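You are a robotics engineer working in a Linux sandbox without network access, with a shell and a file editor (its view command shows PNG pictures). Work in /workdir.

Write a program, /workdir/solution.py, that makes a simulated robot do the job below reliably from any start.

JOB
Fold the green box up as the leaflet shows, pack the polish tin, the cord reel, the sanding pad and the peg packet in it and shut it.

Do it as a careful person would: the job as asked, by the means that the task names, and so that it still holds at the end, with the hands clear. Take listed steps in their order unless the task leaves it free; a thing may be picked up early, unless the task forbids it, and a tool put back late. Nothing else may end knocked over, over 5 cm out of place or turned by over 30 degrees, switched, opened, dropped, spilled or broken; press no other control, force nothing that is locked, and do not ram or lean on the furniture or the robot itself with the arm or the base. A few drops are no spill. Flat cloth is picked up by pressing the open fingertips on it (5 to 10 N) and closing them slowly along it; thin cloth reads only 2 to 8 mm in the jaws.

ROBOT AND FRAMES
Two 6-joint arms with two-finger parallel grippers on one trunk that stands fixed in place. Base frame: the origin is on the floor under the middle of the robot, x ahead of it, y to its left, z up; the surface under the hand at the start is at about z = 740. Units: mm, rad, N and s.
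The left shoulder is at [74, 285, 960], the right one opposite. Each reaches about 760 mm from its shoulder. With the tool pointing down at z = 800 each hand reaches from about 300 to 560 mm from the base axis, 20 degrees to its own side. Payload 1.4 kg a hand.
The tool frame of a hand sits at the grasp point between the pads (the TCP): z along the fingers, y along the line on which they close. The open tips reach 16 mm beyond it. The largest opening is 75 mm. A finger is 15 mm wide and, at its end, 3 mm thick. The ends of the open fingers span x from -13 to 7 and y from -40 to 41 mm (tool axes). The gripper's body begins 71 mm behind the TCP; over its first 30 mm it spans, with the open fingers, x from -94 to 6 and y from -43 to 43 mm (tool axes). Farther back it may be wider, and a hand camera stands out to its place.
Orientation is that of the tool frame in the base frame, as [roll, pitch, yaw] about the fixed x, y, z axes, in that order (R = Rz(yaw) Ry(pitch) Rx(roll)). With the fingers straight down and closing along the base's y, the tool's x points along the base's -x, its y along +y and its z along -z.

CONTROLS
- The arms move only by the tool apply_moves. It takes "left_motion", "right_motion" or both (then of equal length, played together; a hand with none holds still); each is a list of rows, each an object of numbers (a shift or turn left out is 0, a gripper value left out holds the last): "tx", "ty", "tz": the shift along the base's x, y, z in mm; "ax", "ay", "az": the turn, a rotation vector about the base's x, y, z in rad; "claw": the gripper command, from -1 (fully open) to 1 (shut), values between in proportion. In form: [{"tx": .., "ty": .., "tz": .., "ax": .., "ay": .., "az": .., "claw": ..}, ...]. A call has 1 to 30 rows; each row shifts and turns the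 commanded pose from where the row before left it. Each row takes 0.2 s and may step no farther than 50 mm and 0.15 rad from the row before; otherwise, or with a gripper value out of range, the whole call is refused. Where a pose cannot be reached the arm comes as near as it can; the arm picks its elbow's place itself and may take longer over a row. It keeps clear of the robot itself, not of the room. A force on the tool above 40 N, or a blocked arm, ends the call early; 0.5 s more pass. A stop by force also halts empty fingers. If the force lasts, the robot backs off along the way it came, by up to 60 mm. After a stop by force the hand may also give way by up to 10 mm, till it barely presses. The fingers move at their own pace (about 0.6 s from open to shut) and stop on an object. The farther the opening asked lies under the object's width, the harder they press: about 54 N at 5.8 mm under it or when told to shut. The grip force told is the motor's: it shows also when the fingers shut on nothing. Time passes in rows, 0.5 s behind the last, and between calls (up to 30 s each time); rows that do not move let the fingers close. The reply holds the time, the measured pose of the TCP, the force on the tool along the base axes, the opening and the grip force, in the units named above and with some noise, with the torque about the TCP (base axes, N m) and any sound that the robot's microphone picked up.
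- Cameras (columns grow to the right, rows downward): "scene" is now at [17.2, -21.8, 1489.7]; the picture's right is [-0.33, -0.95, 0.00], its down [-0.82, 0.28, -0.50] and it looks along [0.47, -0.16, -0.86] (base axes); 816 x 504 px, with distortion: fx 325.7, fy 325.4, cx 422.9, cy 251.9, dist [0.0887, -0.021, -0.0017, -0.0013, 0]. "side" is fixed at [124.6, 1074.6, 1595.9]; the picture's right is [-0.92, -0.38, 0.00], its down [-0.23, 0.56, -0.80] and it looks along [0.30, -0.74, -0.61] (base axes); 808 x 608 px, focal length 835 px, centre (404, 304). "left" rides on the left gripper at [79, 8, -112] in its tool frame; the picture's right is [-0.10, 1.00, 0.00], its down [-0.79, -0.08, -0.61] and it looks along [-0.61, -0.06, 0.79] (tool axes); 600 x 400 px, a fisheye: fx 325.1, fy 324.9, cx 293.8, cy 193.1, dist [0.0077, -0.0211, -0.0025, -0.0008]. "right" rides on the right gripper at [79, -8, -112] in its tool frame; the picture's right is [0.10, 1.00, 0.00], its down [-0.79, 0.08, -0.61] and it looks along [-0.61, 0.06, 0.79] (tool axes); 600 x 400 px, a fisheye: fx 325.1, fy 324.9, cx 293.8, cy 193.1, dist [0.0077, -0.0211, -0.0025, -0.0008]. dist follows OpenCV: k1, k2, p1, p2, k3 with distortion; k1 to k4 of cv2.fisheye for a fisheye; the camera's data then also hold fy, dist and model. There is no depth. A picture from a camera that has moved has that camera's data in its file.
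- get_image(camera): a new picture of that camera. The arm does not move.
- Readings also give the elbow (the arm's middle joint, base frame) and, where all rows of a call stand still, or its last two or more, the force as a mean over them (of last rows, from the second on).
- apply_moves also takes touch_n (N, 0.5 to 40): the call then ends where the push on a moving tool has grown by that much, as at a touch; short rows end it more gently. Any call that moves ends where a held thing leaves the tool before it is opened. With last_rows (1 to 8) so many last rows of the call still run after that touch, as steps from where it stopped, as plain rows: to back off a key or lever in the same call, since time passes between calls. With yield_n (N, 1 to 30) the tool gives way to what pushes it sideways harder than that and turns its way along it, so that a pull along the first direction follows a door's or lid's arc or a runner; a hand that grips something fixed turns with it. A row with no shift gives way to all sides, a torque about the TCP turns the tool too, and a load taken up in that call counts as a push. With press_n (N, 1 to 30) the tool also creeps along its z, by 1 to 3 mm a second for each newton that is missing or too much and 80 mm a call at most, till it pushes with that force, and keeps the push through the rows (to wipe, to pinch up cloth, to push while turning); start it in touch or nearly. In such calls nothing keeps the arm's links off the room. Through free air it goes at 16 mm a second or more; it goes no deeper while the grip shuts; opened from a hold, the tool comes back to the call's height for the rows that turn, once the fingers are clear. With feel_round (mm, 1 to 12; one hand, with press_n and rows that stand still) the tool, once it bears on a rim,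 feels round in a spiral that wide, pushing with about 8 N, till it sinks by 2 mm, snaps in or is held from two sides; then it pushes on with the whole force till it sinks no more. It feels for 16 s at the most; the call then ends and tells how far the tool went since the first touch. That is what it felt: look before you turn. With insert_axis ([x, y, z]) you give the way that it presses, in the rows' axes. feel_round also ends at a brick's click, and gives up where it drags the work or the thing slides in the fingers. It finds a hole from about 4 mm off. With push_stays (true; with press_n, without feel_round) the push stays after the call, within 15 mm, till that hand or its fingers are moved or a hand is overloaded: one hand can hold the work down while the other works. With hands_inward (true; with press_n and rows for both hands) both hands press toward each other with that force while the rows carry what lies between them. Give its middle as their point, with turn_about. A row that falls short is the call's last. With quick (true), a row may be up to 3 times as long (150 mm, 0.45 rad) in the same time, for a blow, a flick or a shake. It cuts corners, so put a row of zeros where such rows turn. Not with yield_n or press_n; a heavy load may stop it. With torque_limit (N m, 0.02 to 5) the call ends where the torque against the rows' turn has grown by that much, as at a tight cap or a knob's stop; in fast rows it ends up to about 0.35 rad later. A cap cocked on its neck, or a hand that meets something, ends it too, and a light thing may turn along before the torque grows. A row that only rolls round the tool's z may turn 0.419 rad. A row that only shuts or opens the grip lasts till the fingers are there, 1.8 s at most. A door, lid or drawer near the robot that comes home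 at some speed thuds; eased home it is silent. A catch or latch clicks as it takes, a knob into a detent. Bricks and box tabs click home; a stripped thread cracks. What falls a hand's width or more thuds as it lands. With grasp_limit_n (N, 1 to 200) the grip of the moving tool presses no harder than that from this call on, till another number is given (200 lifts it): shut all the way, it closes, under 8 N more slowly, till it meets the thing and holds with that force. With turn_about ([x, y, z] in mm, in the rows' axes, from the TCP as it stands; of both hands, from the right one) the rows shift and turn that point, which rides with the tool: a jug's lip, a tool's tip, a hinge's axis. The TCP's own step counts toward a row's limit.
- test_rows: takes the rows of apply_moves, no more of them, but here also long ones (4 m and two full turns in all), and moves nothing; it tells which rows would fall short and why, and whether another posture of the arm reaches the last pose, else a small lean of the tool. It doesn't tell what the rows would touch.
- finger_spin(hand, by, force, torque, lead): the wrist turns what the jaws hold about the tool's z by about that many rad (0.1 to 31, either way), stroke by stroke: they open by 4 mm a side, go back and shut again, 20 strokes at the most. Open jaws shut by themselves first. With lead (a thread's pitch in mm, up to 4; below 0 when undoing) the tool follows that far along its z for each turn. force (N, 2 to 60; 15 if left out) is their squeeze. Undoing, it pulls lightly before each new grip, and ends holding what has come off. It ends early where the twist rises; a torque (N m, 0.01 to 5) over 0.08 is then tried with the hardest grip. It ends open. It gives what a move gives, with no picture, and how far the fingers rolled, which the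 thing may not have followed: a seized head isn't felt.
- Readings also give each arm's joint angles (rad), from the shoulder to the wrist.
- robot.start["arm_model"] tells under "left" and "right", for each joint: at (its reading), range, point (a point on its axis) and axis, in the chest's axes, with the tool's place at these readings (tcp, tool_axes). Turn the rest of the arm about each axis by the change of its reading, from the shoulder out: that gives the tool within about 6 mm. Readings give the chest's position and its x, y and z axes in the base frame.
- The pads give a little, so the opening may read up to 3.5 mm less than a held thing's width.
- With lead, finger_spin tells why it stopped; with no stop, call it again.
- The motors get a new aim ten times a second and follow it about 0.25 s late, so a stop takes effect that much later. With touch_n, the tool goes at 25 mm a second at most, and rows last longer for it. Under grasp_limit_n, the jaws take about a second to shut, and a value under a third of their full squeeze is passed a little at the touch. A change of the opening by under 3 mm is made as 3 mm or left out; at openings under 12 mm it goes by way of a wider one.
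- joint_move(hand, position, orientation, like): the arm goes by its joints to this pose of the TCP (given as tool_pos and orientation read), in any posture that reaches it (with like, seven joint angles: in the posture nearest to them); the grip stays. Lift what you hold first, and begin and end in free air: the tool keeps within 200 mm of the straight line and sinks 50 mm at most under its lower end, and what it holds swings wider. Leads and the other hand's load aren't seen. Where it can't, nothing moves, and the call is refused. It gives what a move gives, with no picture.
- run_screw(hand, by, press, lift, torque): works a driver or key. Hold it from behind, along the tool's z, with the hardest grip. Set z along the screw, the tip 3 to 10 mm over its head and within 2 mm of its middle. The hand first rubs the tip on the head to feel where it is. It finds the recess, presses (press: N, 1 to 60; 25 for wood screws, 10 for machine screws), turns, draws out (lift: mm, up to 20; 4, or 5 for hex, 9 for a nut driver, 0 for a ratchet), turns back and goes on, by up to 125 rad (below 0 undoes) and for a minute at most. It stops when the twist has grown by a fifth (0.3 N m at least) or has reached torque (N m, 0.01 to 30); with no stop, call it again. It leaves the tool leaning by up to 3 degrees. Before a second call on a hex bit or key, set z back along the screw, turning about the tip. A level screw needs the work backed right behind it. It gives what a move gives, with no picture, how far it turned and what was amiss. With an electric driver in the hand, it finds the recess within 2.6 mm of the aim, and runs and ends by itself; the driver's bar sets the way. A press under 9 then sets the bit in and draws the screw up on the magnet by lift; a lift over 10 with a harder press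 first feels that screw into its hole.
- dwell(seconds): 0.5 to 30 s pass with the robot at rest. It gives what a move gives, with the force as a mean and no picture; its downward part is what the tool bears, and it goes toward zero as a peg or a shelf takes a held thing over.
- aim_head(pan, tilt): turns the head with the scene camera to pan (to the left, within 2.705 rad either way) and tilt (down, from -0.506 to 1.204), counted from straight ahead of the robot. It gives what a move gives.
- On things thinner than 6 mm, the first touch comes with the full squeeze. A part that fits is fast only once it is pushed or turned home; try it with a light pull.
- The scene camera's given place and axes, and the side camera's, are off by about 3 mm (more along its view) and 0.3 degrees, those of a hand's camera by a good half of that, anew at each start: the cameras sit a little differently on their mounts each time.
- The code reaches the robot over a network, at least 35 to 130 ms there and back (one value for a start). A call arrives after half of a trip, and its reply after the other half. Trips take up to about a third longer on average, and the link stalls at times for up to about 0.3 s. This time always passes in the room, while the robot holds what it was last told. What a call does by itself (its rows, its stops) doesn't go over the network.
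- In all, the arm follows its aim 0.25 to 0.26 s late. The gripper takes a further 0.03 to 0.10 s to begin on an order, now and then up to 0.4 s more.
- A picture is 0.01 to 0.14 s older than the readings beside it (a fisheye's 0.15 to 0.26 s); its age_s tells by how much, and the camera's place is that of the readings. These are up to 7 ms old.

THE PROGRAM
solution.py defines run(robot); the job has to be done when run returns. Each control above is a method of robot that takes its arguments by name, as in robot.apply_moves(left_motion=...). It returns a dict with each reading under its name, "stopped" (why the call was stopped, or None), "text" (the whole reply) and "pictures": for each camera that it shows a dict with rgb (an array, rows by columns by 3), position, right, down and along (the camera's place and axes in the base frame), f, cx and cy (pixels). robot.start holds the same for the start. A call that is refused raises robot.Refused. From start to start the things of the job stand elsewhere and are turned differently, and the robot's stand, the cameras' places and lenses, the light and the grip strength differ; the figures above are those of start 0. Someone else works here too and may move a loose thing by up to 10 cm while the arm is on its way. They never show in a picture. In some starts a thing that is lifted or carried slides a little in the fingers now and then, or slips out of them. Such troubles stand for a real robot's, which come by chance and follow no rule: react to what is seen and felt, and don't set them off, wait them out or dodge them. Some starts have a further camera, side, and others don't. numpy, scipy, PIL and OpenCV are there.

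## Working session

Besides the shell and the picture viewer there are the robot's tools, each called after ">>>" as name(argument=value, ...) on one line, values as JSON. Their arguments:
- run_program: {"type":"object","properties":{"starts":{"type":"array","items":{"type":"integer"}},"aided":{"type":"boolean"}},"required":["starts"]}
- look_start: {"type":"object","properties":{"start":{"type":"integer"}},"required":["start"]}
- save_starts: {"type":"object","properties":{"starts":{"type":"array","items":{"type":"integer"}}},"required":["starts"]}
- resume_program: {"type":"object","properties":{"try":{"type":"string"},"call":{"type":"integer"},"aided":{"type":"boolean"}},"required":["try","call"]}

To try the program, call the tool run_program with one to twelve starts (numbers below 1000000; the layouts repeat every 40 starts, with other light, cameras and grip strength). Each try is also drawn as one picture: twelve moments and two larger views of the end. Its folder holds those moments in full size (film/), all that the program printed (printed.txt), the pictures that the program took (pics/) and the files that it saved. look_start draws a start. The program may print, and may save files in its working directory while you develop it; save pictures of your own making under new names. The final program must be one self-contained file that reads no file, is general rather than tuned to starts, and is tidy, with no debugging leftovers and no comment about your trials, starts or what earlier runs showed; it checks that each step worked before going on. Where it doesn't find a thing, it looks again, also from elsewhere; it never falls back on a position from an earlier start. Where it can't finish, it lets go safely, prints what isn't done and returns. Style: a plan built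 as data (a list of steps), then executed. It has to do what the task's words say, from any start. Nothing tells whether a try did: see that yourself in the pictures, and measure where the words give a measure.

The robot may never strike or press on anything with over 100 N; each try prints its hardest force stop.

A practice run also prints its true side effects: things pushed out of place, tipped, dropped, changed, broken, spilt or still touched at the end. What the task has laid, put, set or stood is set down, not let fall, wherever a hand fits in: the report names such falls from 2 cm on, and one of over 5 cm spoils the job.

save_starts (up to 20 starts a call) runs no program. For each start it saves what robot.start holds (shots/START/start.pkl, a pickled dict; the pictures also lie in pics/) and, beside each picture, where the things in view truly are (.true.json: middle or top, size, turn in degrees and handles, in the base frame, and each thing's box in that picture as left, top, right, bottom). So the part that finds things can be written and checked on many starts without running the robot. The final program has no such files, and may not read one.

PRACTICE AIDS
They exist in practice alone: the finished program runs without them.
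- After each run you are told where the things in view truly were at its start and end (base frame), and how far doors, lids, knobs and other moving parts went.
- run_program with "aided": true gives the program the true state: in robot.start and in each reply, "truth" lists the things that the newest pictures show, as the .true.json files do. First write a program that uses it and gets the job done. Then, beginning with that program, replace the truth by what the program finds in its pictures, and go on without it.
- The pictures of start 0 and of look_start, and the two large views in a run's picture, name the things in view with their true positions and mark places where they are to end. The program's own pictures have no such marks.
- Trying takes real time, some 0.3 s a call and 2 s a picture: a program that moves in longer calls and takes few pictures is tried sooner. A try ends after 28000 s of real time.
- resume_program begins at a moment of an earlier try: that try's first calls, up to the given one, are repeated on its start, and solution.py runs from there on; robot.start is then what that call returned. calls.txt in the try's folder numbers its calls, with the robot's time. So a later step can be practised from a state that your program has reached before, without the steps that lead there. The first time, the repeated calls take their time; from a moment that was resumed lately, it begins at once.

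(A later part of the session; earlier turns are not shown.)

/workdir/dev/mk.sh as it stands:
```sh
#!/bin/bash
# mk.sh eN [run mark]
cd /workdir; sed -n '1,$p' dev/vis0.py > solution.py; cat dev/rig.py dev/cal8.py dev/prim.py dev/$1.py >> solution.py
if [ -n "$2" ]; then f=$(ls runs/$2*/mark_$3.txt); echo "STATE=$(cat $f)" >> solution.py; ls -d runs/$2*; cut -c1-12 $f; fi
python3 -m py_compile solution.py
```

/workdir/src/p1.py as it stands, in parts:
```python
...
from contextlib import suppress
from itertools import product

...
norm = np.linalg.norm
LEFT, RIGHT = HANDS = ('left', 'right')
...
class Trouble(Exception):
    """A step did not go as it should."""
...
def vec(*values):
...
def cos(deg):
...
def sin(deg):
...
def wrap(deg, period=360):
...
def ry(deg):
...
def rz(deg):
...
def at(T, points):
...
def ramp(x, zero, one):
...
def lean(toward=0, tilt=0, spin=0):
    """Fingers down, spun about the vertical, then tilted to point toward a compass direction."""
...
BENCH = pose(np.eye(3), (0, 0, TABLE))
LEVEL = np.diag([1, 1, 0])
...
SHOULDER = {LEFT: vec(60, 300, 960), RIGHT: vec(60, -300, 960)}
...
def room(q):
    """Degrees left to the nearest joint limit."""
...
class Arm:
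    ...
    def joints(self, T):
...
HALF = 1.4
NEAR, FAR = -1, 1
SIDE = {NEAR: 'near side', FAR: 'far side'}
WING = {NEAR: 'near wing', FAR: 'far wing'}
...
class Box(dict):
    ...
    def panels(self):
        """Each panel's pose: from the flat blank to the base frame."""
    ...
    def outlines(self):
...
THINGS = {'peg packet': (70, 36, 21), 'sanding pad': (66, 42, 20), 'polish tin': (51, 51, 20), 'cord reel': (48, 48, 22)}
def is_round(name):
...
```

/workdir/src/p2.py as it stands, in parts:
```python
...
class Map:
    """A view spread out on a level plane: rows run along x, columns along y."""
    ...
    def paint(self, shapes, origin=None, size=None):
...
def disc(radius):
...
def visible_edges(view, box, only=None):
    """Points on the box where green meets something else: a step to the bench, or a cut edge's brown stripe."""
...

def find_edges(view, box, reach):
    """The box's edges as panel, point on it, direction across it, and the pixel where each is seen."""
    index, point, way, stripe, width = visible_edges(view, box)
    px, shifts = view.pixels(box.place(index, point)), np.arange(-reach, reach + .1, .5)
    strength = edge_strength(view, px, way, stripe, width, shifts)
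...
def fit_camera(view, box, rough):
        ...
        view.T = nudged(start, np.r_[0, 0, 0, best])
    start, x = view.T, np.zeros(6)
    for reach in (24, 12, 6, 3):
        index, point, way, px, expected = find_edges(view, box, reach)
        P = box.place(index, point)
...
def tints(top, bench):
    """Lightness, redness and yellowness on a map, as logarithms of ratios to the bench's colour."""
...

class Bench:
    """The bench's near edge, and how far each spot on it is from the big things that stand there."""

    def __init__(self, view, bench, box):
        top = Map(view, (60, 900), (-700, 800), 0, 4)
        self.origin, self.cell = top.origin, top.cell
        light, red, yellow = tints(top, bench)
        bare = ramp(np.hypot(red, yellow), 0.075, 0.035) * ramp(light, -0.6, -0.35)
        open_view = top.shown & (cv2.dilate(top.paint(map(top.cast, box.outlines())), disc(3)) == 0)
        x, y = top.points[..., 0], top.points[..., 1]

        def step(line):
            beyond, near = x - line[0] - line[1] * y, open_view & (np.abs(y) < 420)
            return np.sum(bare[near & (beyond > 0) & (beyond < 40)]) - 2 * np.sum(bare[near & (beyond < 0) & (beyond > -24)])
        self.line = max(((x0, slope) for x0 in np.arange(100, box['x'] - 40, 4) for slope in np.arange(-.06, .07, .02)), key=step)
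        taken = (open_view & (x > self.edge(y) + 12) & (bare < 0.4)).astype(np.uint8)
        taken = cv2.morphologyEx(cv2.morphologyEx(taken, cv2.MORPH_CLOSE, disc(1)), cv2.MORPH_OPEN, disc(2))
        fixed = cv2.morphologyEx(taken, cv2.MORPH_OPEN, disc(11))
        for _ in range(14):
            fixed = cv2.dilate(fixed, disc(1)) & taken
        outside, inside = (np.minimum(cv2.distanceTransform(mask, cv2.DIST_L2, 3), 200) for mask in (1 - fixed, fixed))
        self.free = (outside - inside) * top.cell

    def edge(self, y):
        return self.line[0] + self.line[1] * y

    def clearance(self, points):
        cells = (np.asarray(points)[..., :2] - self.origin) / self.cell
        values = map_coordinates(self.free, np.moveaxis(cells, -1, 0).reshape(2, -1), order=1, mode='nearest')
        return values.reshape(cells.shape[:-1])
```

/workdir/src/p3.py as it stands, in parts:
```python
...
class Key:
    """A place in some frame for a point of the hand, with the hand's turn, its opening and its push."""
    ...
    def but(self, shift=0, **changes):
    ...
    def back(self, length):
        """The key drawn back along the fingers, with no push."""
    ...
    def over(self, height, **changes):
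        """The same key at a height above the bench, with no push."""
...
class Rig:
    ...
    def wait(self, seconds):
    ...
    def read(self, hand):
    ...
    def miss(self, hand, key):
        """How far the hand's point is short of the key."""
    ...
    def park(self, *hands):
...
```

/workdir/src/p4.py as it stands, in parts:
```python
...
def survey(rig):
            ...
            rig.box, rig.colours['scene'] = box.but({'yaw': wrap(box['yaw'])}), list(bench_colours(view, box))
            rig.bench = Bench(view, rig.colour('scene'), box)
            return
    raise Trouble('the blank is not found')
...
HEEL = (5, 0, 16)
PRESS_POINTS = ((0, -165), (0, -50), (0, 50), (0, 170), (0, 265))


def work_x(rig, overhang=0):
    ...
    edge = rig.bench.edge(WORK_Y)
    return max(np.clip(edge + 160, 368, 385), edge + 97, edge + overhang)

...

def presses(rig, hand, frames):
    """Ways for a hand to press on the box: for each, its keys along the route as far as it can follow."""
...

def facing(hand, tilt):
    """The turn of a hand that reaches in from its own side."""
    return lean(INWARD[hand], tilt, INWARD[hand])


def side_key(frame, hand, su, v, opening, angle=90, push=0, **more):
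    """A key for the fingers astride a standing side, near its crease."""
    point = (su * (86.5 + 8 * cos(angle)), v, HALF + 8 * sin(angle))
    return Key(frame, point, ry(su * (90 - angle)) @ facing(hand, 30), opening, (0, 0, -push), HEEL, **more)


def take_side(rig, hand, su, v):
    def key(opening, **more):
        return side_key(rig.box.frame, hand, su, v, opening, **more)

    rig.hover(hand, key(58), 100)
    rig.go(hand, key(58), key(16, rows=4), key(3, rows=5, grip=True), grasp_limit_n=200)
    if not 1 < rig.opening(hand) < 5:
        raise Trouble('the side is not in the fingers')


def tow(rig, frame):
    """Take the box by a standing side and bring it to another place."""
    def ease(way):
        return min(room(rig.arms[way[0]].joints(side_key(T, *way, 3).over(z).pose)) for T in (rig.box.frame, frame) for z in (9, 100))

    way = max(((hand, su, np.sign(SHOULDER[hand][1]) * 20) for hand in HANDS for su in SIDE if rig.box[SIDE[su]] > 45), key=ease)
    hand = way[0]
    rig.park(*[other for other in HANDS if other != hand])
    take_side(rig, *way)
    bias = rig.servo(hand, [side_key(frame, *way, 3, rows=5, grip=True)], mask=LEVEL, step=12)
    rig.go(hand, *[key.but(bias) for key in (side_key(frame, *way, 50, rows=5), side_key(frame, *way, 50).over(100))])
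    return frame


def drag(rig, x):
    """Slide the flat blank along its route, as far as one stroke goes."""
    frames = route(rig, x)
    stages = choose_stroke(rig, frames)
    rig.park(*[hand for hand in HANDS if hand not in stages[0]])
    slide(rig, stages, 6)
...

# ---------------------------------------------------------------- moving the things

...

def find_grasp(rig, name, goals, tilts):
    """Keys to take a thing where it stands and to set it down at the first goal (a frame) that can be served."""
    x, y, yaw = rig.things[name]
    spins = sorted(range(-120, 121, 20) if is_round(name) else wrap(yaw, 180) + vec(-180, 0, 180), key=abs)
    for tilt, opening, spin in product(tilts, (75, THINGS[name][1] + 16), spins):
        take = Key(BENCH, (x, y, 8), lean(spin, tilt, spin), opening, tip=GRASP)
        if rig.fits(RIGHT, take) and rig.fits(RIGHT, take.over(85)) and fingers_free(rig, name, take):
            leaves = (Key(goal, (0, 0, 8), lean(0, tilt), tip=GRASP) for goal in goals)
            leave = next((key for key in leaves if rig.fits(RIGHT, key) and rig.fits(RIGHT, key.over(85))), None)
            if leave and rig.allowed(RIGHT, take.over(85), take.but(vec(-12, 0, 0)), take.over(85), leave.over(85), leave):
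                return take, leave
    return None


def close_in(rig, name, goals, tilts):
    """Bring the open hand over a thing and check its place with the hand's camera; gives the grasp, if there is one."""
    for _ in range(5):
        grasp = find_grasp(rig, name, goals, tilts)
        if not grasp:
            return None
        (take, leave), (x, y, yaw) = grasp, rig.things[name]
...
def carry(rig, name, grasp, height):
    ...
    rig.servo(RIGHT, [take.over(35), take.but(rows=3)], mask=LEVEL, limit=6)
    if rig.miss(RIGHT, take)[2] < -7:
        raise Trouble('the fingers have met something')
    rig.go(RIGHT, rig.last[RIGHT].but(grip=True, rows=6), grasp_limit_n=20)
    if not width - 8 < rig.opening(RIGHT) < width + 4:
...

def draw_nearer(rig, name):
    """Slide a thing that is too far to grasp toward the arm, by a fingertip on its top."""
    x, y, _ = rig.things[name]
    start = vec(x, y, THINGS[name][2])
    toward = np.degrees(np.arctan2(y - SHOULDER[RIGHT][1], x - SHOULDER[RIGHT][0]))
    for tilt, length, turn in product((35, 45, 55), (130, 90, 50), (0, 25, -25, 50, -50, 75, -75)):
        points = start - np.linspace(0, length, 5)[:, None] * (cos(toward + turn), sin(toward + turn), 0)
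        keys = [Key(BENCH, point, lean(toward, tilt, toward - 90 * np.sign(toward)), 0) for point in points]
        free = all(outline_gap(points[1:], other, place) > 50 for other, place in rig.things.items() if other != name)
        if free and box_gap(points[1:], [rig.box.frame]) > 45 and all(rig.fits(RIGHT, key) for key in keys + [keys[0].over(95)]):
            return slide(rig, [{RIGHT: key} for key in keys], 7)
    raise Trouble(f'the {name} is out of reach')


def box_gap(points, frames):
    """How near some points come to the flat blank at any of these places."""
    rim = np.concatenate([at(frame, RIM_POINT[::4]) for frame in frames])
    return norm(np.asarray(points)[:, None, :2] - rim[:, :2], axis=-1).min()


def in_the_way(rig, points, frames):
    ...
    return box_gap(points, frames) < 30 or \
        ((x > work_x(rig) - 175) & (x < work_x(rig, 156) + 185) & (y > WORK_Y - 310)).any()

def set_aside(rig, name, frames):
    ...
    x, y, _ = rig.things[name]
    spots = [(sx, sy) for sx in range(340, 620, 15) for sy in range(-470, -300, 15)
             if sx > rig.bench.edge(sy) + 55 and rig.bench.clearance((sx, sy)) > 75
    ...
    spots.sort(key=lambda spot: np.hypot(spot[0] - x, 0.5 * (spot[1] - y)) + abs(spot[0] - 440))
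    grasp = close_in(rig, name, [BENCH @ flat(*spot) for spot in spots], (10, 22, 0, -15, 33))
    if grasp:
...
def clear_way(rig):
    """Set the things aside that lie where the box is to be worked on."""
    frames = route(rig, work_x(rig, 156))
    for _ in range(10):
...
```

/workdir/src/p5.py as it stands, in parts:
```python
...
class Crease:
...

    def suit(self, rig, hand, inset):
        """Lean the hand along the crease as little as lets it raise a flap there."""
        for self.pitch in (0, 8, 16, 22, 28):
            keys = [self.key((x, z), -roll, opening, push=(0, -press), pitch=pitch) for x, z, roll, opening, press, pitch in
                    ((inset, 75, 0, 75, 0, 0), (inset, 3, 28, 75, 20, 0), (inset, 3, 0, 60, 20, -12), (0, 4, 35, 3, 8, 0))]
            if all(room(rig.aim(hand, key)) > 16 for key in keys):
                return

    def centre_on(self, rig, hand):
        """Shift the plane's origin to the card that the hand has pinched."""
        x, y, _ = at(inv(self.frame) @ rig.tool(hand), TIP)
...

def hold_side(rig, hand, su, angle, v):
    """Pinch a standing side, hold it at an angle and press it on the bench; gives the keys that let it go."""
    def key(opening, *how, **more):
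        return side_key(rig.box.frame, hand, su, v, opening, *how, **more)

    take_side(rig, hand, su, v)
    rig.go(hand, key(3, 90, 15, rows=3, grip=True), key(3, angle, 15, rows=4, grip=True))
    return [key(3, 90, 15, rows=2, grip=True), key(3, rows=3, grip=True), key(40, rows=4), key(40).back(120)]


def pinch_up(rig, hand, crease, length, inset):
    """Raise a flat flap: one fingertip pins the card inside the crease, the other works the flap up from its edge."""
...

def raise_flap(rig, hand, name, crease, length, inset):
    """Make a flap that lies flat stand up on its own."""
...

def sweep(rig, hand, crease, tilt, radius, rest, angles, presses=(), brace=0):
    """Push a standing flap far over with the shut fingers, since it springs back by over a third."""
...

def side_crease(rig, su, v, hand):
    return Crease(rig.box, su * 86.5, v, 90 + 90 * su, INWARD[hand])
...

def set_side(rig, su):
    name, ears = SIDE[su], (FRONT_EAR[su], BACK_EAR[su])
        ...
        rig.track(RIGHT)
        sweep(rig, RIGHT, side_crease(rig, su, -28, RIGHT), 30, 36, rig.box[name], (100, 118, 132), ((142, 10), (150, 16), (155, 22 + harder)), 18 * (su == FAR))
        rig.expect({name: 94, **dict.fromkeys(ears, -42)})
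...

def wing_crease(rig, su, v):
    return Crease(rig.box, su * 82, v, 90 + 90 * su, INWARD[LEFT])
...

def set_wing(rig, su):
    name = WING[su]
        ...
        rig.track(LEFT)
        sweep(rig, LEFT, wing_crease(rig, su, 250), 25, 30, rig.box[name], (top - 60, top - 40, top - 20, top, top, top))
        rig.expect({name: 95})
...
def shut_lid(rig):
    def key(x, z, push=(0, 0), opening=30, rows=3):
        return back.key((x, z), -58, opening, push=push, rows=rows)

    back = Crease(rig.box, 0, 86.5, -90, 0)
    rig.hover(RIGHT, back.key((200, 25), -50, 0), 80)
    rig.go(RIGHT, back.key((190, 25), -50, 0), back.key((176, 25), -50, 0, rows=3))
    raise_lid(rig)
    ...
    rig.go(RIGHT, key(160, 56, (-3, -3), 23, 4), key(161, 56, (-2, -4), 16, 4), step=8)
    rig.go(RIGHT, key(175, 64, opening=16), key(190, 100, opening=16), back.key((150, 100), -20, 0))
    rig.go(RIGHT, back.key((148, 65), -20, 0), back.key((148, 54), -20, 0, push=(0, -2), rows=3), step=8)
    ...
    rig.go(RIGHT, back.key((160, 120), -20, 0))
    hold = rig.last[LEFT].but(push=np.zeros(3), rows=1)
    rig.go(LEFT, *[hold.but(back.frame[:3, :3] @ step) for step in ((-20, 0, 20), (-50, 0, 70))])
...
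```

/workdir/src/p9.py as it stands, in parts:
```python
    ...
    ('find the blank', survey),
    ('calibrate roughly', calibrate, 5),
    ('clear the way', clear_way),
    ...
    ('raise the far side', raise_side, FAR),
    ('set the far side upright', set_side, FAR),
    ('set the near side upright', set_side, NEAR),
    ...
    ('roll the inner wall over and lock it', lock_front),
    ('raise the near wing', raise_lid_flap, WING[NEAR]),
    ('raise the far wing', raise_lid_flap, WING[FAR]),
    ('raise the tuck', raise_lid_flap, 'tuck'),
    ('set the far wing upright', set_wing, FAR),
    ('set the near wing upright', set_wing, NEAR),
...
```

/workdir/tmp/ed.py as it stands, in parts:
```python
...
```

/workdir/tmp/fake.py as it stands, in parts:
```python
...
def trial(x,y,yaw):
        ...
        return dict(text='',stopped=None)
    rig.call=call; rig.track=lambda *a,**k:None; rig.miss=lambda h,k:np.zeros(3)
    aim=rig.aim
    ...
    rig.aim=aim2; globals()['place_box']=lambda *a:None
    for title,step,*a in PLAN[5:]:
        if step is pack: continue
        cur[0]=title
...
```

```bash
cd /workdir; cat > /tmp/e.py <<'EOF'
exec(open('tmp/ed.py').read())
# ---- bench from two views, finer edge
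between('p2','class Bench:','    def edge(self, y):','''class Bench:
    """The bench's near edge, and how far each spot on it is from the big things that stand there."""

    def __init__(self, views, bench, box):
        top, other = (Map(view, (60, 900), (-700, 800), 0, 4) for view in views)
        self.origin, self.cell = top.origin, top.cell
        light, red, yellow = np.where(top.shown, tints(top, bench), tints(other, bench))
        bare = ramp(np.hypot(red, yellow), 0.075, 0.035) * ramp(light, -0.6, -0.35)
        seen = (top.shown | other.shown) & (cv2.dilate(top.paint(map(top.cast, box.outlines())), disc(3)) == 0)
        x, y = top.points[..., 0], top.points[..., 1]

        def band(line, low, high):
            beyond = x - line[0] - line[1] * y
            return seen & (np.abs(y) < 420) & (beyond > low) & (beyond <= high)

        line = max(product(np.arange(100, box['x'] - 40, 4), np.arange(-.06, .07, .02)),
                   key=lambda line: bare[band(line, 0, 40)].sum() - 2 * bare[band(line, -24, 0)].sum())
        # The bench's front face shows as a darker strip before the edge itself.
        levels = vec(*[np.median(light[band(line, d - 2, d + 2)]) for d in range(0, 40, 4)])
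        self.line = line[0] + 4 * np.argmax(levels > levels[-1] - 0.06), line[1]
        taken = (seen & (x > self.edge(y) + 12) & (bare < 0.4)).astype(np.uint8)
        taken = cv2.morphologyEx(cv2.morphologyEx(taken, cv2.MORPH_CLOSE, disc(1)), cv2.MORPH_OPEN, disc(2))
        fixed = cv2.morphologyEx(taken, cv2.MORPH_OPEN, disc(11))
        for _ in range(14):
            fixed = cv2.dilate(fixed, disc(1)) & taken
        outside, inside = (np.minimum(cv2.distanceTransform(mask, cv2.DIST_L2, 3), 200) for mask in (1 - fixed, fixed))
        self.free = (outside - inside) * top.cell

''')
sub('p4',"""            rig.bench = Bench(view, rig.colour('scene'), box)
""","""            rig.go(RIGHT, Key(BENCH, (310, -130, 190), lean(0, 10), 75), step=45)
            rig.bench = Bench([view, rig.look('scene')], rig.colour('scene'), box)
""")
# ---- moving the box
between('p4','def presses(rig','# ---------------------------------------------------------------- moving the things','''def facing(hand, tilt):
    """The turn of a hand that reaches in from its own side."""
    return lean(INWARD[hand], tilt, INWARD[hand])


class Grip:
    """A way for a hand to stand astride a standing side, near its crease."""

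    def __init__(self, hand, su, v, spin=None, tilt=30):
        spin = INWARD[hand] if spin is None else spin
        self.hand, self.su, self.v, self.R = hand, su, v, lean(spin, tilt, spin)

    def key(self, frame, opening=3, angle=90, push=0, **more):
        point = (self.su * (86.5 + 8 * cos(angle)), self.v, HALF + 8 * sin(angle))
        return Key(frame, point, ry(self.su * (90 - angle)) @ self.R, opening, (0, 0, -push), HEEL, grip=opening <= 3, **more)

    def take(self, rig):
        frame = rig.box.frame
        rig.hover(self.hand, self.key(frame, 58), 100)
        rig.go(self.hand, self.key(frame, 58), self.key(frame, 16, rows=4), self.key(frame, rows=5), grasp_limit_n=200)
        if not 1 < rig.opening(self.hand) < 5:
            raise Trouble('the side is not in the fingers')


def standing(rig):
    return [su for su in SIDE if rig.box[SIDE[su]] > 35]


def choose_grip(rig, frames):
    """The grip that can follow the route farthest, and the part of the route that it can follow."""
    def ease(grip, frame):
        key = grip.key(frame)
        if key.p[0] < 255 or not rig.fits(grip.hand, key) or not rig.fits(grip.hand, key.over(100)):
            return 0
        return min(room(rig.arms[grip.hand].joints(key.pose)), 30)

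    choices = []
    for way in product(HANDS, standing(rig), (-35, 35), (-90, 90), (30, 8)):
        grip = Grip(*way)
        eases = list(takewhile(bool, (ease(grip, frame) for frame in frames)))
        if len(eases) > 1:
            choices.append((len(eases) + min(eases) / 40 + 0.1 * (grip.hand == LEFT), grip, frames[:len(eases)]))
    for _, grip, part in sorted(choices, key=lambda choice: -choice[0]):
        rig.park(*[hand for hand in HANDS if hand != grip.hand])
        if rig.allowed(grip.hand, grip.key(part[0]).over(100), *map(grip.key, part[::3] + part[-1:]), grip.key(part[-1]).over(100)):
            return grip, part
    raise Trouble('the box is out of reach')


def tow(rig, frames):
    """Take the box by a standing side and bring it along its route, as far as one hand can follow."""
    grip, frames = choose_grip(rig, frames)
    grip.take(rig)
    bias = rig.servo(grip.hand, [grip.key(frame, rows=2) for frame in frames], mask=LEVEL, step=14)
    end, opened = frames[-1], grip.key(frames[-1], 50, rows=5)
    rig.go(grip.hand, opened.but(bias), opened.over(100))
    rig.expect({'x': end[0, 3], 'y': end[1, 3], 'yaw': np.degrees(np.arctan2(end[1, 0], end[0, 0]))})


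def place_box(rig, overhang=0):
    """Bring the box to where both hands can work on it."""
    x = work_x(rig, overhang)
    for _ in range(6):
        if -5 < rig.box['x'] - x < 14 and abs(rig.box['y'] - WORK_Y) < 20 and abs(wrap(rig.box['yaw'])) < 7:
            return
        tow(rig, route(rig, x + 2))
        rig.park(*HANDS)
        rig.track()
    raise Trouble('the box will not go to its place')


def slide(rig, hand, start, shift, force):
    """Press the fingertips on something and draw it along."""
    down = vec(0, 0, -force)
    push = down + 0.45 * force * shift / norm(shift)
    rig.hover(hand, start, 95)
    rig.go(hand, start.but(vec(0, 0, 12)), start.but(push=down, rows=4), start.but(push=push, rows=2),
           start.but(shift, push=push), start.but(shift, push=down, rows=3), step=12)
    rig.lift(hand)


def nudge_blank(rig):
    """Slide the flat blank toward where the left hand can raise a side."""
    shift = vec(work_x(rig, 175) - rig.box['x'], 0.3 * (170 - rig.box['y']), 0) * 1.3
    for tilt, (u, v) in product((10, 30), ((0, 60), (-60, 60), (60, 60))):
        start = Key(rig.box.frame, (u, v, 3), rz(-rig.box['yaw']) @ lean(0, tilt), 0)
        if rig.fits(LEFT, start) and rig.fits(LEFT, start.but(shift)):
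            slide(rig, LEFT, start, shift, 8)
            rig.expect({'x': rig.box['x'] + 0.7 * shift[0], 'y': rig.box['y'] + 0.7 * shift[1]})
            rig.park(LEFT)
            return rig.track()
    raise Trouble('the blank is out of reach')


''')
sub('p4',"PRESS_POINTS = ((0, -165), (0, -50), (0, 50), (0, 170), (0, 265))\n","")
sub('p4',"return max(np.clip(edge + 160, 368, 385), edge + 97, edge + overhang)","return max(np.clip(edge + 155, 368, 385), edge + 95, edge + overhang)")
sub('p1',"from itertools import product","from itertools import product, takewhile")
# ---- things
between('p4','def find_grasp(rig','def close_in','''def find_grasp(rig, name, goals, tilts):
    """Keys to take a thing where it stands and to set it down at the first goal (a frame) that can be served.

    An oblong thing may be taken somewhat askew: it turns straight as the fingers shut.
    """
    x, y, yaw = rig.things[name]
    for askew, tilt, opening in product((0, 15, -15, 30, -30), tilts, (75, THINGS[name][1] + 16)):
        if opening < 75 and askew or is_round(name) and askew not in (0, 15):
            continue
        for spin in sorted(askew + (np.arange(-120, 121, 30) if is_round(name) else wrap(yaw, 180) + vec(-180, 0, 180)), key=abs):
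            take = Key(BENCH, (x, y, 7), lean(spin, tilt, spin), opening, tip=GRASP)
            if rig.fits(RIGHT, take) and rig.fits(RIGHT, take.over(75)) and fingers_free(rig, name, take):
                leaves = (Key(goal, (0, 0, 7), lean(0, tilt), tip=GRASP) for goal in goals)
                leave = next((key for key in leaves if rig.fits(RIGHT, key) and rig.fits(RIGHT, key.over(85))), None)
                if leave and rig.allowed(RIGHT, take.over(75), take.but(vec(-8, 0, 0)), take.over(75), leave.over(85), leave):
                    return take, leave
    return None


''')
sub('p4',"""    if rig.miss(RIGHT, take)[2] < -7:
        raise Trouble('the fingers have met something')
""","")
between('p4','def draw_nearer(rig','def box_gap','''def draw_nearer(rig, name):
    """Slide a thing that cannot be grasped where it stands, with the fingertips hooked over its far edge."""
    x, y, yaw = rig.things[name]
    away = vec(x, y) - SHOULDER[RIGHT][:2]
    toward, length = np.degrees(np.arctan2(away[1], away[0])), np.clip(norm(away) - 510, 60, 150)
    for turn, tilt, share in product((0, 25, -25, 50, -50, 90, -90), (40, 50, 60, 66), (1, 0.6)):
        way = vec(cos(toward + turn), sin(toward + turn), 0)
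        rim = max(d for d in range(45) if outline_gap([vec(x, y, 0) + d * way], name, (x, y, yaw)) < 0)
        start = Key(BENCH, vec(x, y, 12) + (rim + 16) * way, lean(toward, tilt, toward - 90), 0)
        shift = -share * (length + 16) * way
        track = vec(x, y, 0) + np.linspace(0, 1, 6)[1:, None] * shift
        free = all(outline_gap(track, other, place) > 40 for other, place in rig.things.items() if other != name)
        keys = [start.over(95), start, start.but(shift), start.but(shift).over(110)]
        if free and box_gap(track, [rig.box.frame]) > 35 and all(rig.fits(RIGHT, key, 4) for key in keys) and rig.allowed(RIGHT, *keys):
            return slide(rig, RIGHT, start, shift, 3)
    raise Trouble(f'the {name} is out of reach')


''')
sub('p4',"(y > WORK_Y - 310)","(y > WORK_Y - 255)")
sub('p4',"for sy in range(-470, -300, 15)","for sy in range(-470, -100, 15)")
sub('p4',"(10, 22, 0, -15, 33))","(10, 22, 0, -15, 33, 42))")
# ---- folding
between('p5','    def suit(self','    def centre_on','''    def suit(self, rig, hand, inset):
        """Lean the hand along the crease as little as lets it raise a flap there; gives the keys that ask most of the arm."""
        for self.pitch in (0, 8, 16, 22, 28):
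            keys = [self.key((x, z), -roll, opening, push=(0, -press), pitch=pitch) for x, z, roll, opening, press, pitch in
                    ((inset, 100, 0, 75, 0, 0), (inset, 3, 28, 75, 20, 0), (inset, 3, 0, 60, 20, -12), (0, 4, 35, 3, 8, 0))]
            if all(room(rig.aim(hand, key)) > 16 for key in keys):
                break
        return keys

''')
between('p5','def hold_side(rig','def pinch_up','''def hold_side(rig, hand, su, angle, v):
    """Pinch a standing side, hold it at an angle and press it on the bench; gives the keys that let it go."""
    grip, frame = Grip(hand, su, v), rig.box.frame
    grip.take(rig)
    rig.go(hand, grip.key(frame, push=15, rows=3), grip.key(frame, 3, angle, 15, rows=4))
    return [grip.key(frame, push=15, rows=2), grip.key(frame, rows=3), grip.key(frame, 40, rows=4), grip.key(frame, 40).back(120)]


''')
between('p5','def raise_flap(rig','def sweep(','''def raise_flap(rig, name, place, length, inset):
    """Make a flap stand up on its own; place gives its crease, as for Crease."""
    def is_up():
        crease = Crease(rig.box, *place)
        rig.go(LEFT, crease.suit(rig, LEFT, inset)[0].but(rows=3), step=40)
        rig.track(LEFT, scans=[(name, 0, 100)])
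        return rig.box[name] > 35

    rig.park(RIGHT)
    if not is_up():
        crease = Crease(rig.box, *place)
        pinch_up(rig, LEFT, crease, length, inset)
        break_crease(rig, LEFT, crease, 30)
        rig.go(LEFT, crease.key((0, 3), 0, 40, push=(0, -3), rows=4), crease.key((0, 75), 0, 40))
        rig.expect({name: 65})
        if not is_up():
            raise Trouble(f'the {name} is not up')


''')
between('p5','def side_crease(rig','def set_side','''def side_crease(su, v, spin):
    return su * 86.5, v, 90 + 90 * su, spin


def side_to_raise(rig):
    """The flat side that the left hand can best raise where the blank lies now, and its crease."""
    choices = []
    for su, v, spin in product([su for su in SIDE if su not in standing(rig)], (40, 0, -40), (-90, 90)):
        crease, (x, y, _) = Crease(rig.box, *side_crease(su, v, spin)), at(rig.box.frame, (su * 148, v, 0))
        keys = crease.suit(rig, LEFT, 20)
        ease = min(room(rig.aim(LEFT, key)) for key in keys)
        if ease > 3 and x > rig.bench.edge(y) and all(rig.fits(LEFT, key, 0) for key in keys):
            choices.append((min(ease, 16) - 0.3 * crease.pitch - 4 * su - 0.02 * v * np.sign(spin), su, side_crease(su, v, spin), keys))
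    return next(((su, place) for _, su, place, keys in sorted(choices, key=lambda choice: -choice[0]) if rig.allowed(LEFT, *keys)), None)


def raise_sides(rig, count):
    """Raise so many of the sides: the first where the blank lies, so that the box can be towed by it."""
    for _ in range(5):
        if len(standing(rig)) >= count:
            return
        if standing(rig):
            place_box(rig, 0 if NEAR in standing(rig) else 157)
        rig.park(RIGHT)
        su, place = side_to_raise(rig) or (None, None)
        if place:
            raise_flap(rig, SIDE[su], place, 48, 20)
        elif not standing(rig):
            nudge_blank(rig)
    raise Trouble('a side is out of reach')


''')
sub('p5',"sweep(rig, RIGHT, side_crease(rig, su, -28, RIGHT),","sweep(rig, RIGHT, Crease(rig.box, *side_crease(su, -28, INWARD[RIGHT])),")
between('p5','def wing_crease(rig','def set_wing','''def wing_crease(su, v):
    return su * 82, v, 90 + 90 * su, INWARD[LEFT]


def raise_lid_flap(rig, name, place, overhang=0):
    if rig.box[name] < 35:
        place_box(rig, overhang)
    raise_flap(rig, name, place, 40, 24)


''')
sub('p5',"sweep(rig, LEFT, wing_crease(rig, su, 250),","sweep(rig, LEFT, Crease(rig.box, *wing_crease(su, 250)),")
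between('p9',"    ('calibrate roughly'","    ('set the far side upright'","""    ('calibrate roughly', calibrate, 6),
    ('clear the way', clear_way),
    ('raise one side', raise_sides, 1),
    ('tow the blank to its place', place_box),
    ('calibrate', calibrate, 10),
    ('raise the other side', raise_sides, 2),
""")
between('p9',"    ('raise the near wing'","    ('set the far wing upright'","""    ('raise the near wing', raise_lid_flap, WING[NEAR], wing_crease(NEAR, 230), 146),
    ('raise the far wing', raise_lid_flap, WING[FAR], wing_crease(FAR, 230)),
    ('raise the tuck', raise_lid_flap, 'tuck', (0, 297.5, -90, 0)),
""")
sub('p4',"frames = route(rig, work_x(rig, 156))","frames = route(rig, work_x(rig) + 2)")
sub('p4',"work_x(rig, 156) + 185","work_x(rig, 157) + 175")
# calibration: leave a standing side's edges out
sub('p2',"def find_edges(view, box, reach):","def find_edges(view, box, reach, only=None):")
sub('p2',"    index, point, way, stripe, width = visible_edges(view, box)\n","    index, point, way, stripe, width = visible_edges(view, box, only)\n")
sub('p2',"index, point, way, px, expected = find_edges(view, box, reach)","index, point, way, px, expected = find_edges(view, box, reach, lying)")
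sub('p2',"    start, x = view.T, np.zeros(6)\n","    start, x, lying = view.T, np.zeros(6), [name for name, T in box.panels().items() if T[2, 2] > 0.99]\n")
# lid flush
between('p5',"    rig.go(RIGHT, key(175, 64, opening=16)","    hold = rig.last[LEFT]","""    rig.go(RIGHT, key(175, 64, opening=16), key(190, 100, opening=16), flush(100))
    rig.servo(RIGHT, [flush(78)], mask=LEVEL)
    bias = rig.last[RIGHT].p - flush(78).p
    rig.go(RIGHT, *[flush(z, force).but(bias) for z, force in ((62, 2), (53, 6), (51, 12))], step=8)
    rig.wait(3)
    rig.go(RIGHT, flush(53).but(bias), flush(120))
""")
sub('p5',"""        return back.key((x, z), -58, opening, push=push, rows=rows)
""","""        return back.key((x, z), -58, opening, push=push, rows=rows)

    def flush(z, force=0):
        return back.key((169.5, z), -3, 22, push=(0, -force), rows=4)
""")
EOF
python3 /tmp/e.py; sed -i 's/rig.track=lambda/rig.allowed=lambda *a:True; rig.track=lambda/; s/PLAN\[5:\]/PLAN[3:]/; s/if step is pack: continue/if step in (pack,calibrate) or "tow" in title: continue/; s/^for a in .*/for a in ((363,-10,4),(363,30,-4),(399,30,4),(399,-10,-4),(421,10,0),(447,10,0)): trial(*a)/' tmp/fake.py; python3 tmp/fake.py
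```

```text
(363, -10, 4) time 655
     ('raise one side', 'l') -41.6 joint 5 [-66. -40. 100.]
     ('raise the other side', 'l') -41.3 joint 5 [ 87. -40.   4.]
(363, 30, -4) time 654
     ('raise one side', 'l') -32.4 joint 5 [-66. -40. 100.]
     ('raise the other side', 'l') -27.8 joint 5 [ 86. -40.   4.]
(399, 30, 4) time 655
     ('raise one side', 'l') -35.6 joint 5 [-66. -40. 100.]
     ('raise the other side', 'l') -32.9 joint 5 [ 86. -40.   4.]
     ('set the far side upright', 'r') -3.3 joint 2 [ 68. -28.  32.]
(399, -10, -4) time 654
     ('raise one side', 'l') -31.0 joint 5 [-66. -40. 100.]
     ('raise the other side', 'l') -27.3 joint 5 [ 86. -40.   4.]
(421, 10, 0) time 656
     ('raise one side', 'l') -31.1 joint 5 [-66. -40. 100.]
     ('raise the other side', 'l') -27.6 joint 5 [ 86. -40.   4.]
     ('set the far side upright', 'r') -3.3 joint 2 [ 68. -28.  32.]
(447, 10, 0) time 657
     ('raise one side', 'l') -28.7 joint 5 [-66. -40. 100.]
     ('raise the other side', 'l') -24.7 joint 5 [ 86. -40.   4.]
     ('set the far side upright', 'r') -4.6 joint 2 [121. -28.  95.]
     ('fold the far back ear in', 'l') 1.2 joint 2 [128.  83. 100.]
     ('fold the far front ear in', 'r') -4.6 joint 2 [128. -83. 100.]
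     ('raise the front wall', 'r') 0.6 joint 3 [   0. -141.    4.]
     ('set the far wing upright', 'r') -4.6 joint 2 [  0. 152. 110.]
     ('set the near wing upright', 'r') -4.6 joint 2 [  0. 152. 110.]
```

```bash
cd /workdir; ls; wc src/*.py; cat mk.sh; cat src/p1.py
```

```text
__pycache__
dev
lg.sh
mk.sh
mv.sh
pics
runs
shots
sm.sh
solution.py
src
start0
tmp
  137  1030  8543 src/dev.py
  286  1471 10463 src/p1.py
  329  2295 17034 src/p2.py
  273  1572 13598 src/p3.py
  347  2222 17199 src/p4.py
  447  2717 21188 src/p5.py
   72   325  2732 src/p9.py
 1891 11632 90757 total
#!/bin/bash
# mk.sh "DEV dict" [run-prefix step]...   |  mk.sh final
cd /workdir; cat src/p[1-9].py > solution.py
if [ "$1" != final ]; then echo "DEV = dict($1)" >> solution.py; cat src/dev.py >> solution.py; fi
shift; [ -n "$1" ] && echo "STATES = []" >> solution.py
while [ -n "$1" ]; do f=$(ls runs/$1/s$(printf %02d $2)_*.txt); echo "STATES.append('$(cat $f)')" >> solution.py; echo $f; shift; shift; done
python3 -m py_compile solution.py
"""Fold the green box up from its flat blank, pack four things into it and shut it.

Lengths are in mm and angles in degrees, save for joint angles (rad).  The box frame has its
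origin under the middle of the box's floor, with u toward the far side and v toward the lid.
"""
import copy
import re
from contextlib import suppress
from itertools import product, takewhile

import cv2
import numpy as np
from scipy.ndimage import map_coordinates, minimum_filter
from scipy.spatial.transform import Rotation

inv = np.linalg.inv
norm = np.linalg.norm
LEFT, RIGHT = HANDS = ('left', 'right')
TABLE = 740.0


class Trouble(Exception):
    """A step did not go as it should."""


# ---------------------------------------------------------------- geometry

def vec(*values):
    return np.array(values, float)


def cos(deg):
    return np.cos(np.radians(deg))


def sin(deg):
    return np.sin(np.radians(deg))


def wrap(deg, period=360):
    return (deg + period / 2) % period - period / 2


def rot(vector):
    return cv2.Rodrigues(np.asarray(vector, float))[0]


def unrot(R):
    return Rotation.from_matrix(R).as_rotvec()


def rx(deg):
    return rot((np.radians(deg), 0, 0))


def ry(deg):
    return rot((0, np.radians(deg), 0))


def rz(deg):
    return rot((0, 0, np.radians(deg)))


def pose(R, p):
    T = np.eye(4)
    T[:3, :3], T[:3, 3] = R, p
    return T


def flat(x, y, yaw=0):
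    return pose(rz(yaw), (x, y, 0))


def at(T, points):
    return np.asarray(points, float) @ T[:3, :3].T + T[:3, 3]


def nudged(T, d):
    """T shifted by d[:3] and turned on the spot by d[3:], in units of 1/200 rad."""
    return pose(rot(d[3:] / 200) @ T[:3, :3], T[:3, 3] + d[:3])


def apart(T, T0):
    return np.r_[T[:3, 3] - T0[:3, 3], 200 * unrot(T[:3, :3] @ T0[:3, :3].T)]


def ramp(x, zero, one):
    return np.clip((x - zero) / (one - zero), 0, 1)


def lean(toward=0, tilt=0, spin=0):
    """Fingers down, spun about the vertical, then tilted to point toward a compass direction."""
    return rot(np.radians(tilt) * vec(sin(toward), -cos(toward), 0)) @ rz(spin) @ np.diag([-1., 1, -1])


BENCH = pose(np.eye(3), (0, 0, TABLE))
LEVEL = np.diag([1, 1, 0])

# ---------------------------------------------------------------- the arms

SHOULDER = {LEFT: vec(60, 300, 960), RIGHT: vec(60, -300, 960)}
LINKS = ((vec(0, 0, 0), 2), (vec(20, 0, 0), 1), (vec(0, 0, 264), 1),
         (vec(245, 0, 60), 1), (vec(74, 0, 0), 2), (vec(0, 0, 0), 0))
FLANGE = pose([[0, 0, 1], [0, 1, 0], [-1, 0, 0]], (166.3, 0, -44))
LOW = vec(-2.5, -1.536, -1.25, -1.536, -1.536, -2.059)
HIGH = vec(2.5, 2.059, 1.484, 1.536, 1.536, 2.059)
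STIFFNESS = vec(72, 72, 72, 16, 16, 8)
TIP = (-3, 0, 16)


def forward(hand, q):
    """The tool's pose, and a point on each joint's axis with that axis."""
    p, R, points, axes = SHOULDER[hand], np.eye(3), [], []
    for (offset, axis), angle in zip(LINKS, q):
        p = p + R @ offset
        points.append(p)
        axes.append(R[:, axis])
        R = R @ rot(np.eye(3)[axis] * angle)
    return pose(R, p) @ FLANGE, np.array(points), np.array(axes)


def backward(hand, T):
    """Joint angles for a tool pose; beyond the arm's reach the elbow lies outside its range."""
    F = T @ inv(FLANGE)
    w = F[:3, 3] - SHOULDER[hand]
    swing = np.arctan2(w[1], w[0])
    M = rot((0, 0, -swing)) @ F[:3, :3]
    pitch = np.arctan2(-M[2, 0], M[0, 0])
    pitch += 2 * np.pi * (pitch < -np.pi / 2)
    r, z = np.hypot(w[0], w[1]) - 20 - 74 * np.cos(pitch), w[2] + 74 * np.sin(pitch)
    upper, fore = 264., np.hypot(245, 60)
    bend = np.arccos(np.clip((r * r + z * z - upper ** 2 - fore ** 2) / (2 * upper * fore), -1, 1))
    lift = np.arctan2(r, z) - np.arctan2(fore * np.sin(bend), upper + fore * np.cos(bend))
    elbow = bend - np.pi / 2 + np.arctan2(60, 245)
    return vec(swing, lift, elbow, pitch - lift - elbow,
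               np.arcsin(np.clip(M[1, 0], -1, 1)), np.arctan2(-M[1, 2], M[1, 1]))


def room(q):
    """Degrees left to the nearest joint limit."""
    return np.degrees(np.minimum(q - LOW, HIGH - q)).min()


class Arm:
    """An arm with its errors: joint offsets, the pose of its foot and the seat of its camera."""
    SPREAD = np.repeat([4., 12, 7, 3, 2], 3)

    def __init__(self, hand, mount):
        self.hand, self.mount, self.error = hand, mount, np.zeros(15)

    @property
    def offsets(self):
        return self.error[:6] / 200

    @property
    def foot(self):
        R, middle = rot(self.error[9:12] / 200), vec(400, 0, 800)
        return pose(R, middle - R @ middle + self.error[6:9])

    def tool(self, q):
        return self.foot @ forward(self.hand, q + self.offsets)[0] @ pose(np.eye(3), self.error[12:])

    def joints(self, T):
        return backward(self.hand, inv(self.foot) @ T @ pose(np.eye(3), -self.error[12:])) - self.offsets

    def camera(self, q):
        return self.tool(q) @ self.mount

    def balls(self, q, opening):
        """Rows of x, y, z, radius that cover the arm; the last three are its camera."""
        T, p = self.tool(q), at(self.foot, forward(self.hand, q + self.offsets)[1])
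        links = [(*(a + t * (b - a)), 58) for a, b in ((p[1], p[2]), (p[2], p[3])) for t in np.linspace(0, 1, 7)]
        hand = [(-3 - reach * t, side * (opening / 2 + 2 + 13 * t), 12 - 77 * t, 10 + 14 * t)
                for side in (-1, 1) for reach in (8, 40, 72) for t in np.linspace(0, 1, 7)]
        hand += [(x, y, -90, 30) for x in (-15, -45, -75) for y in (-38, 0, 38)]
        hand += [(-44, 0, -130, 42), (-44, 0, -166, 48), (20, 0, -112, 18), (48, 0, -112, 18), (79, 0, -115, 28)]
        hand = np.array(hand)
        return np.r_[links, np.c_[at(T, hand[:, :3]), hand[:, 3]]]


# ---------------------------------------------------------------- the box

HALF = 1.4
NEAR, FAR = -1, 1
SIDE = {NEAR: 'near side', FAR: 'far side'}
WING = {NEAR: 'near wing', FAR: 'far wing'}
FRONT_EAR = {NEAR: 'near front ear', FAR: 'far front ear'}
BACK_EAR = {NEAR: 'near back ear', FAR: 'far back ear'}


class Panel:
    """A convex panel of the flat blank; its outline begins with the two ends of its hinge."""

    def __init__(self, parent, outline):
        self.parent, self.corners = parent, np.c_[outline, np.full(len(outline), HALF)]
        edges = np.roll(self.corners, -1, 0) - self.corners
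        normals = np.cross(edges, (0, 0, 1)) / norm(edges, axis=1)[:, None]
        self.normals = normals * np.sign(np.sum(normals * (self.corners - self.corners.mean(0)), 1))[:, None]
        self.bounds = np.sum(self.normals * self.corners, 1)
        self.axis = np.cross((0, 0, 1), self.normals[0])
        self.length = (self.bounds[0] - self.corners @ self.normals[0]).max()
        self.rim = [(a + e * s / norm(e), n, i > 0)
                    for i, (a, e, n) in enumerate(zip(self.corners, edges, self.normals)) if norm(e) > 10
                    for s in np.linspace(3, norm(e) - 3, int(norm(e) / 5))]


def strip(parent, v0, v1, w0, w1):
    return Panel(parent, [(-w0, v0), (w0, v0), (w1, v1), (-w1, v1)])


PANELS = {
    'floor': strip(None, -86.5, 86.5, 86.5, 86.5),
    'front wall': strip('floor', -86.5, -134.6, 86.5, 86.5),
    'wall top': strip('front wall', -134.6, -141.4, 83.5, 83.5),
    'inner wall': strip('wall top', -141.4, -188.3, 83.5, 80.5),
    'back wall': strip('floor', 86.5, 134.5, 86.5, 86.5),
    'lid': strip('back wall', 134.5, 297.5, 82, 82),
    'tuck': strip('lid', 297.5, 336.5, 77, 65),
}
for su in (NEAR, FAR):
    for name, parent, outline in (
            (SIDE[su], 'floor', [(86.5, -83.3), (86.5, 83.3), (134.5, 83.3), (134.5, -83.3)]),
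            (FRONT_EAR[su], SIDE[su], [(133, -83.3), (89.5, -83.3), (89.5, -143.3), (123, -143.3), (133, -124)]),
            (BACK_EAR[su], SIDE[su], [(133, 83.3), (89.5, 83.3), (89.5, 138.3), (122.5, 138.3), (133, 119)]),
            (WING[su], 'lid', [(82, 289.5), (82, 140), (96, 145), (107, 156.5), (115, 168), (122, 183), (122, 276)])):
        PANELS[name] = Panel(parent, np.multiply(outline, (su, 1)))
NAMES = list(PANELS)
RIM = [(i, *sample) for i, (name, panel) in enumerate(PANELS.items()) for sample in panel.rim
       if not (name == 'inner wall' and sample[0][1] < -188 and 27 < abs(sample[0][0]) < 67)]
RIM_PANEL, RIM_POINT, RIM_NORMAL, RIM_CUT = map(np.array, zip(*RIM))


class Box(dict):
    """Where the box stands (x, y, yaw) and how far each panel is folded."""

    def __missing__(self, name):
        return 0.0

    def but(self, changes):
        return Box({**self, **changes})

    @property
    def frame(self):
        return BENCH @ flat(self['x'], self['y'], self['yaw'])

    def panels(self):
        """Each panel's pose: from the flat blank to the base frame."""
        poses = {'floor': self.frame}
        for name, panel in list(PANELS.items())[1:]:
            R, pivot = rot(np.radians(self[name]) * panel.axis), panel.corners[0]
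            poses[name] = poses[panel.parent] @ pose(R, pivot - R @ pivot)
        return poses

    def outlines(self):
        return [at(T, PANELS[name].corners) for name, T in self.panels().items()]

    def place(self, index, points):
        T = np.array(list(self.panels().values()))[index]
        return np.einsum('nij,nj->ni', T[:, :3, :3], points) + T[:, :3, 3]

    def hit(self, eye, points):
        """For the rays from the eye through the points: how far behind the point each meets card."""
        rays = points - eye
        nearest = np.full(len(points), np.inf)
        for name, T in self.panels().items():
            panel, start, way = PANELS[name], at(inv(T), eye), rays @ T[:3, :3]
            t = (HALF + HALF * np.sign(start[2] - HALF) - start[2]) / (way[:, 2] + 1e-9)
            inside = ((start + t[:, None] * way) @ panel.normals.T <= panel.bounds + 0.3).all(1)
            nearest = np.where(inside & (t > 0), np.minimum(nearest, t), nearest)
        return (nearest - 1) * norm(rays, axis=1)


# Length, width and height; the tin and the reel are round.
THINGS = {'peg packet': (70, 36, 21), 'sanding pad': (66, 42, 20), 'polish tin': (51, 51, 20), 'cord reel': (48, 48, 22)}


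def is_round(name):
    return THINGS[name][0] == THINGS[name][1]


def footprint(name, x, y, yaw, grow=0):
    length, width = np.add(THINGS[name][:2], 2 * grow) / 2
    angles = np.arange(0, 360, 15)
    shape = (np.c_[cos(angles), sin(angles)] if is_round(name) else vec((1, 1), (-1, 1), (-1, -1), (1, -1)))
    return at(flat(x, y, yaw), np.c_[shape * (length, width), np.zeros(len(shape))])
```

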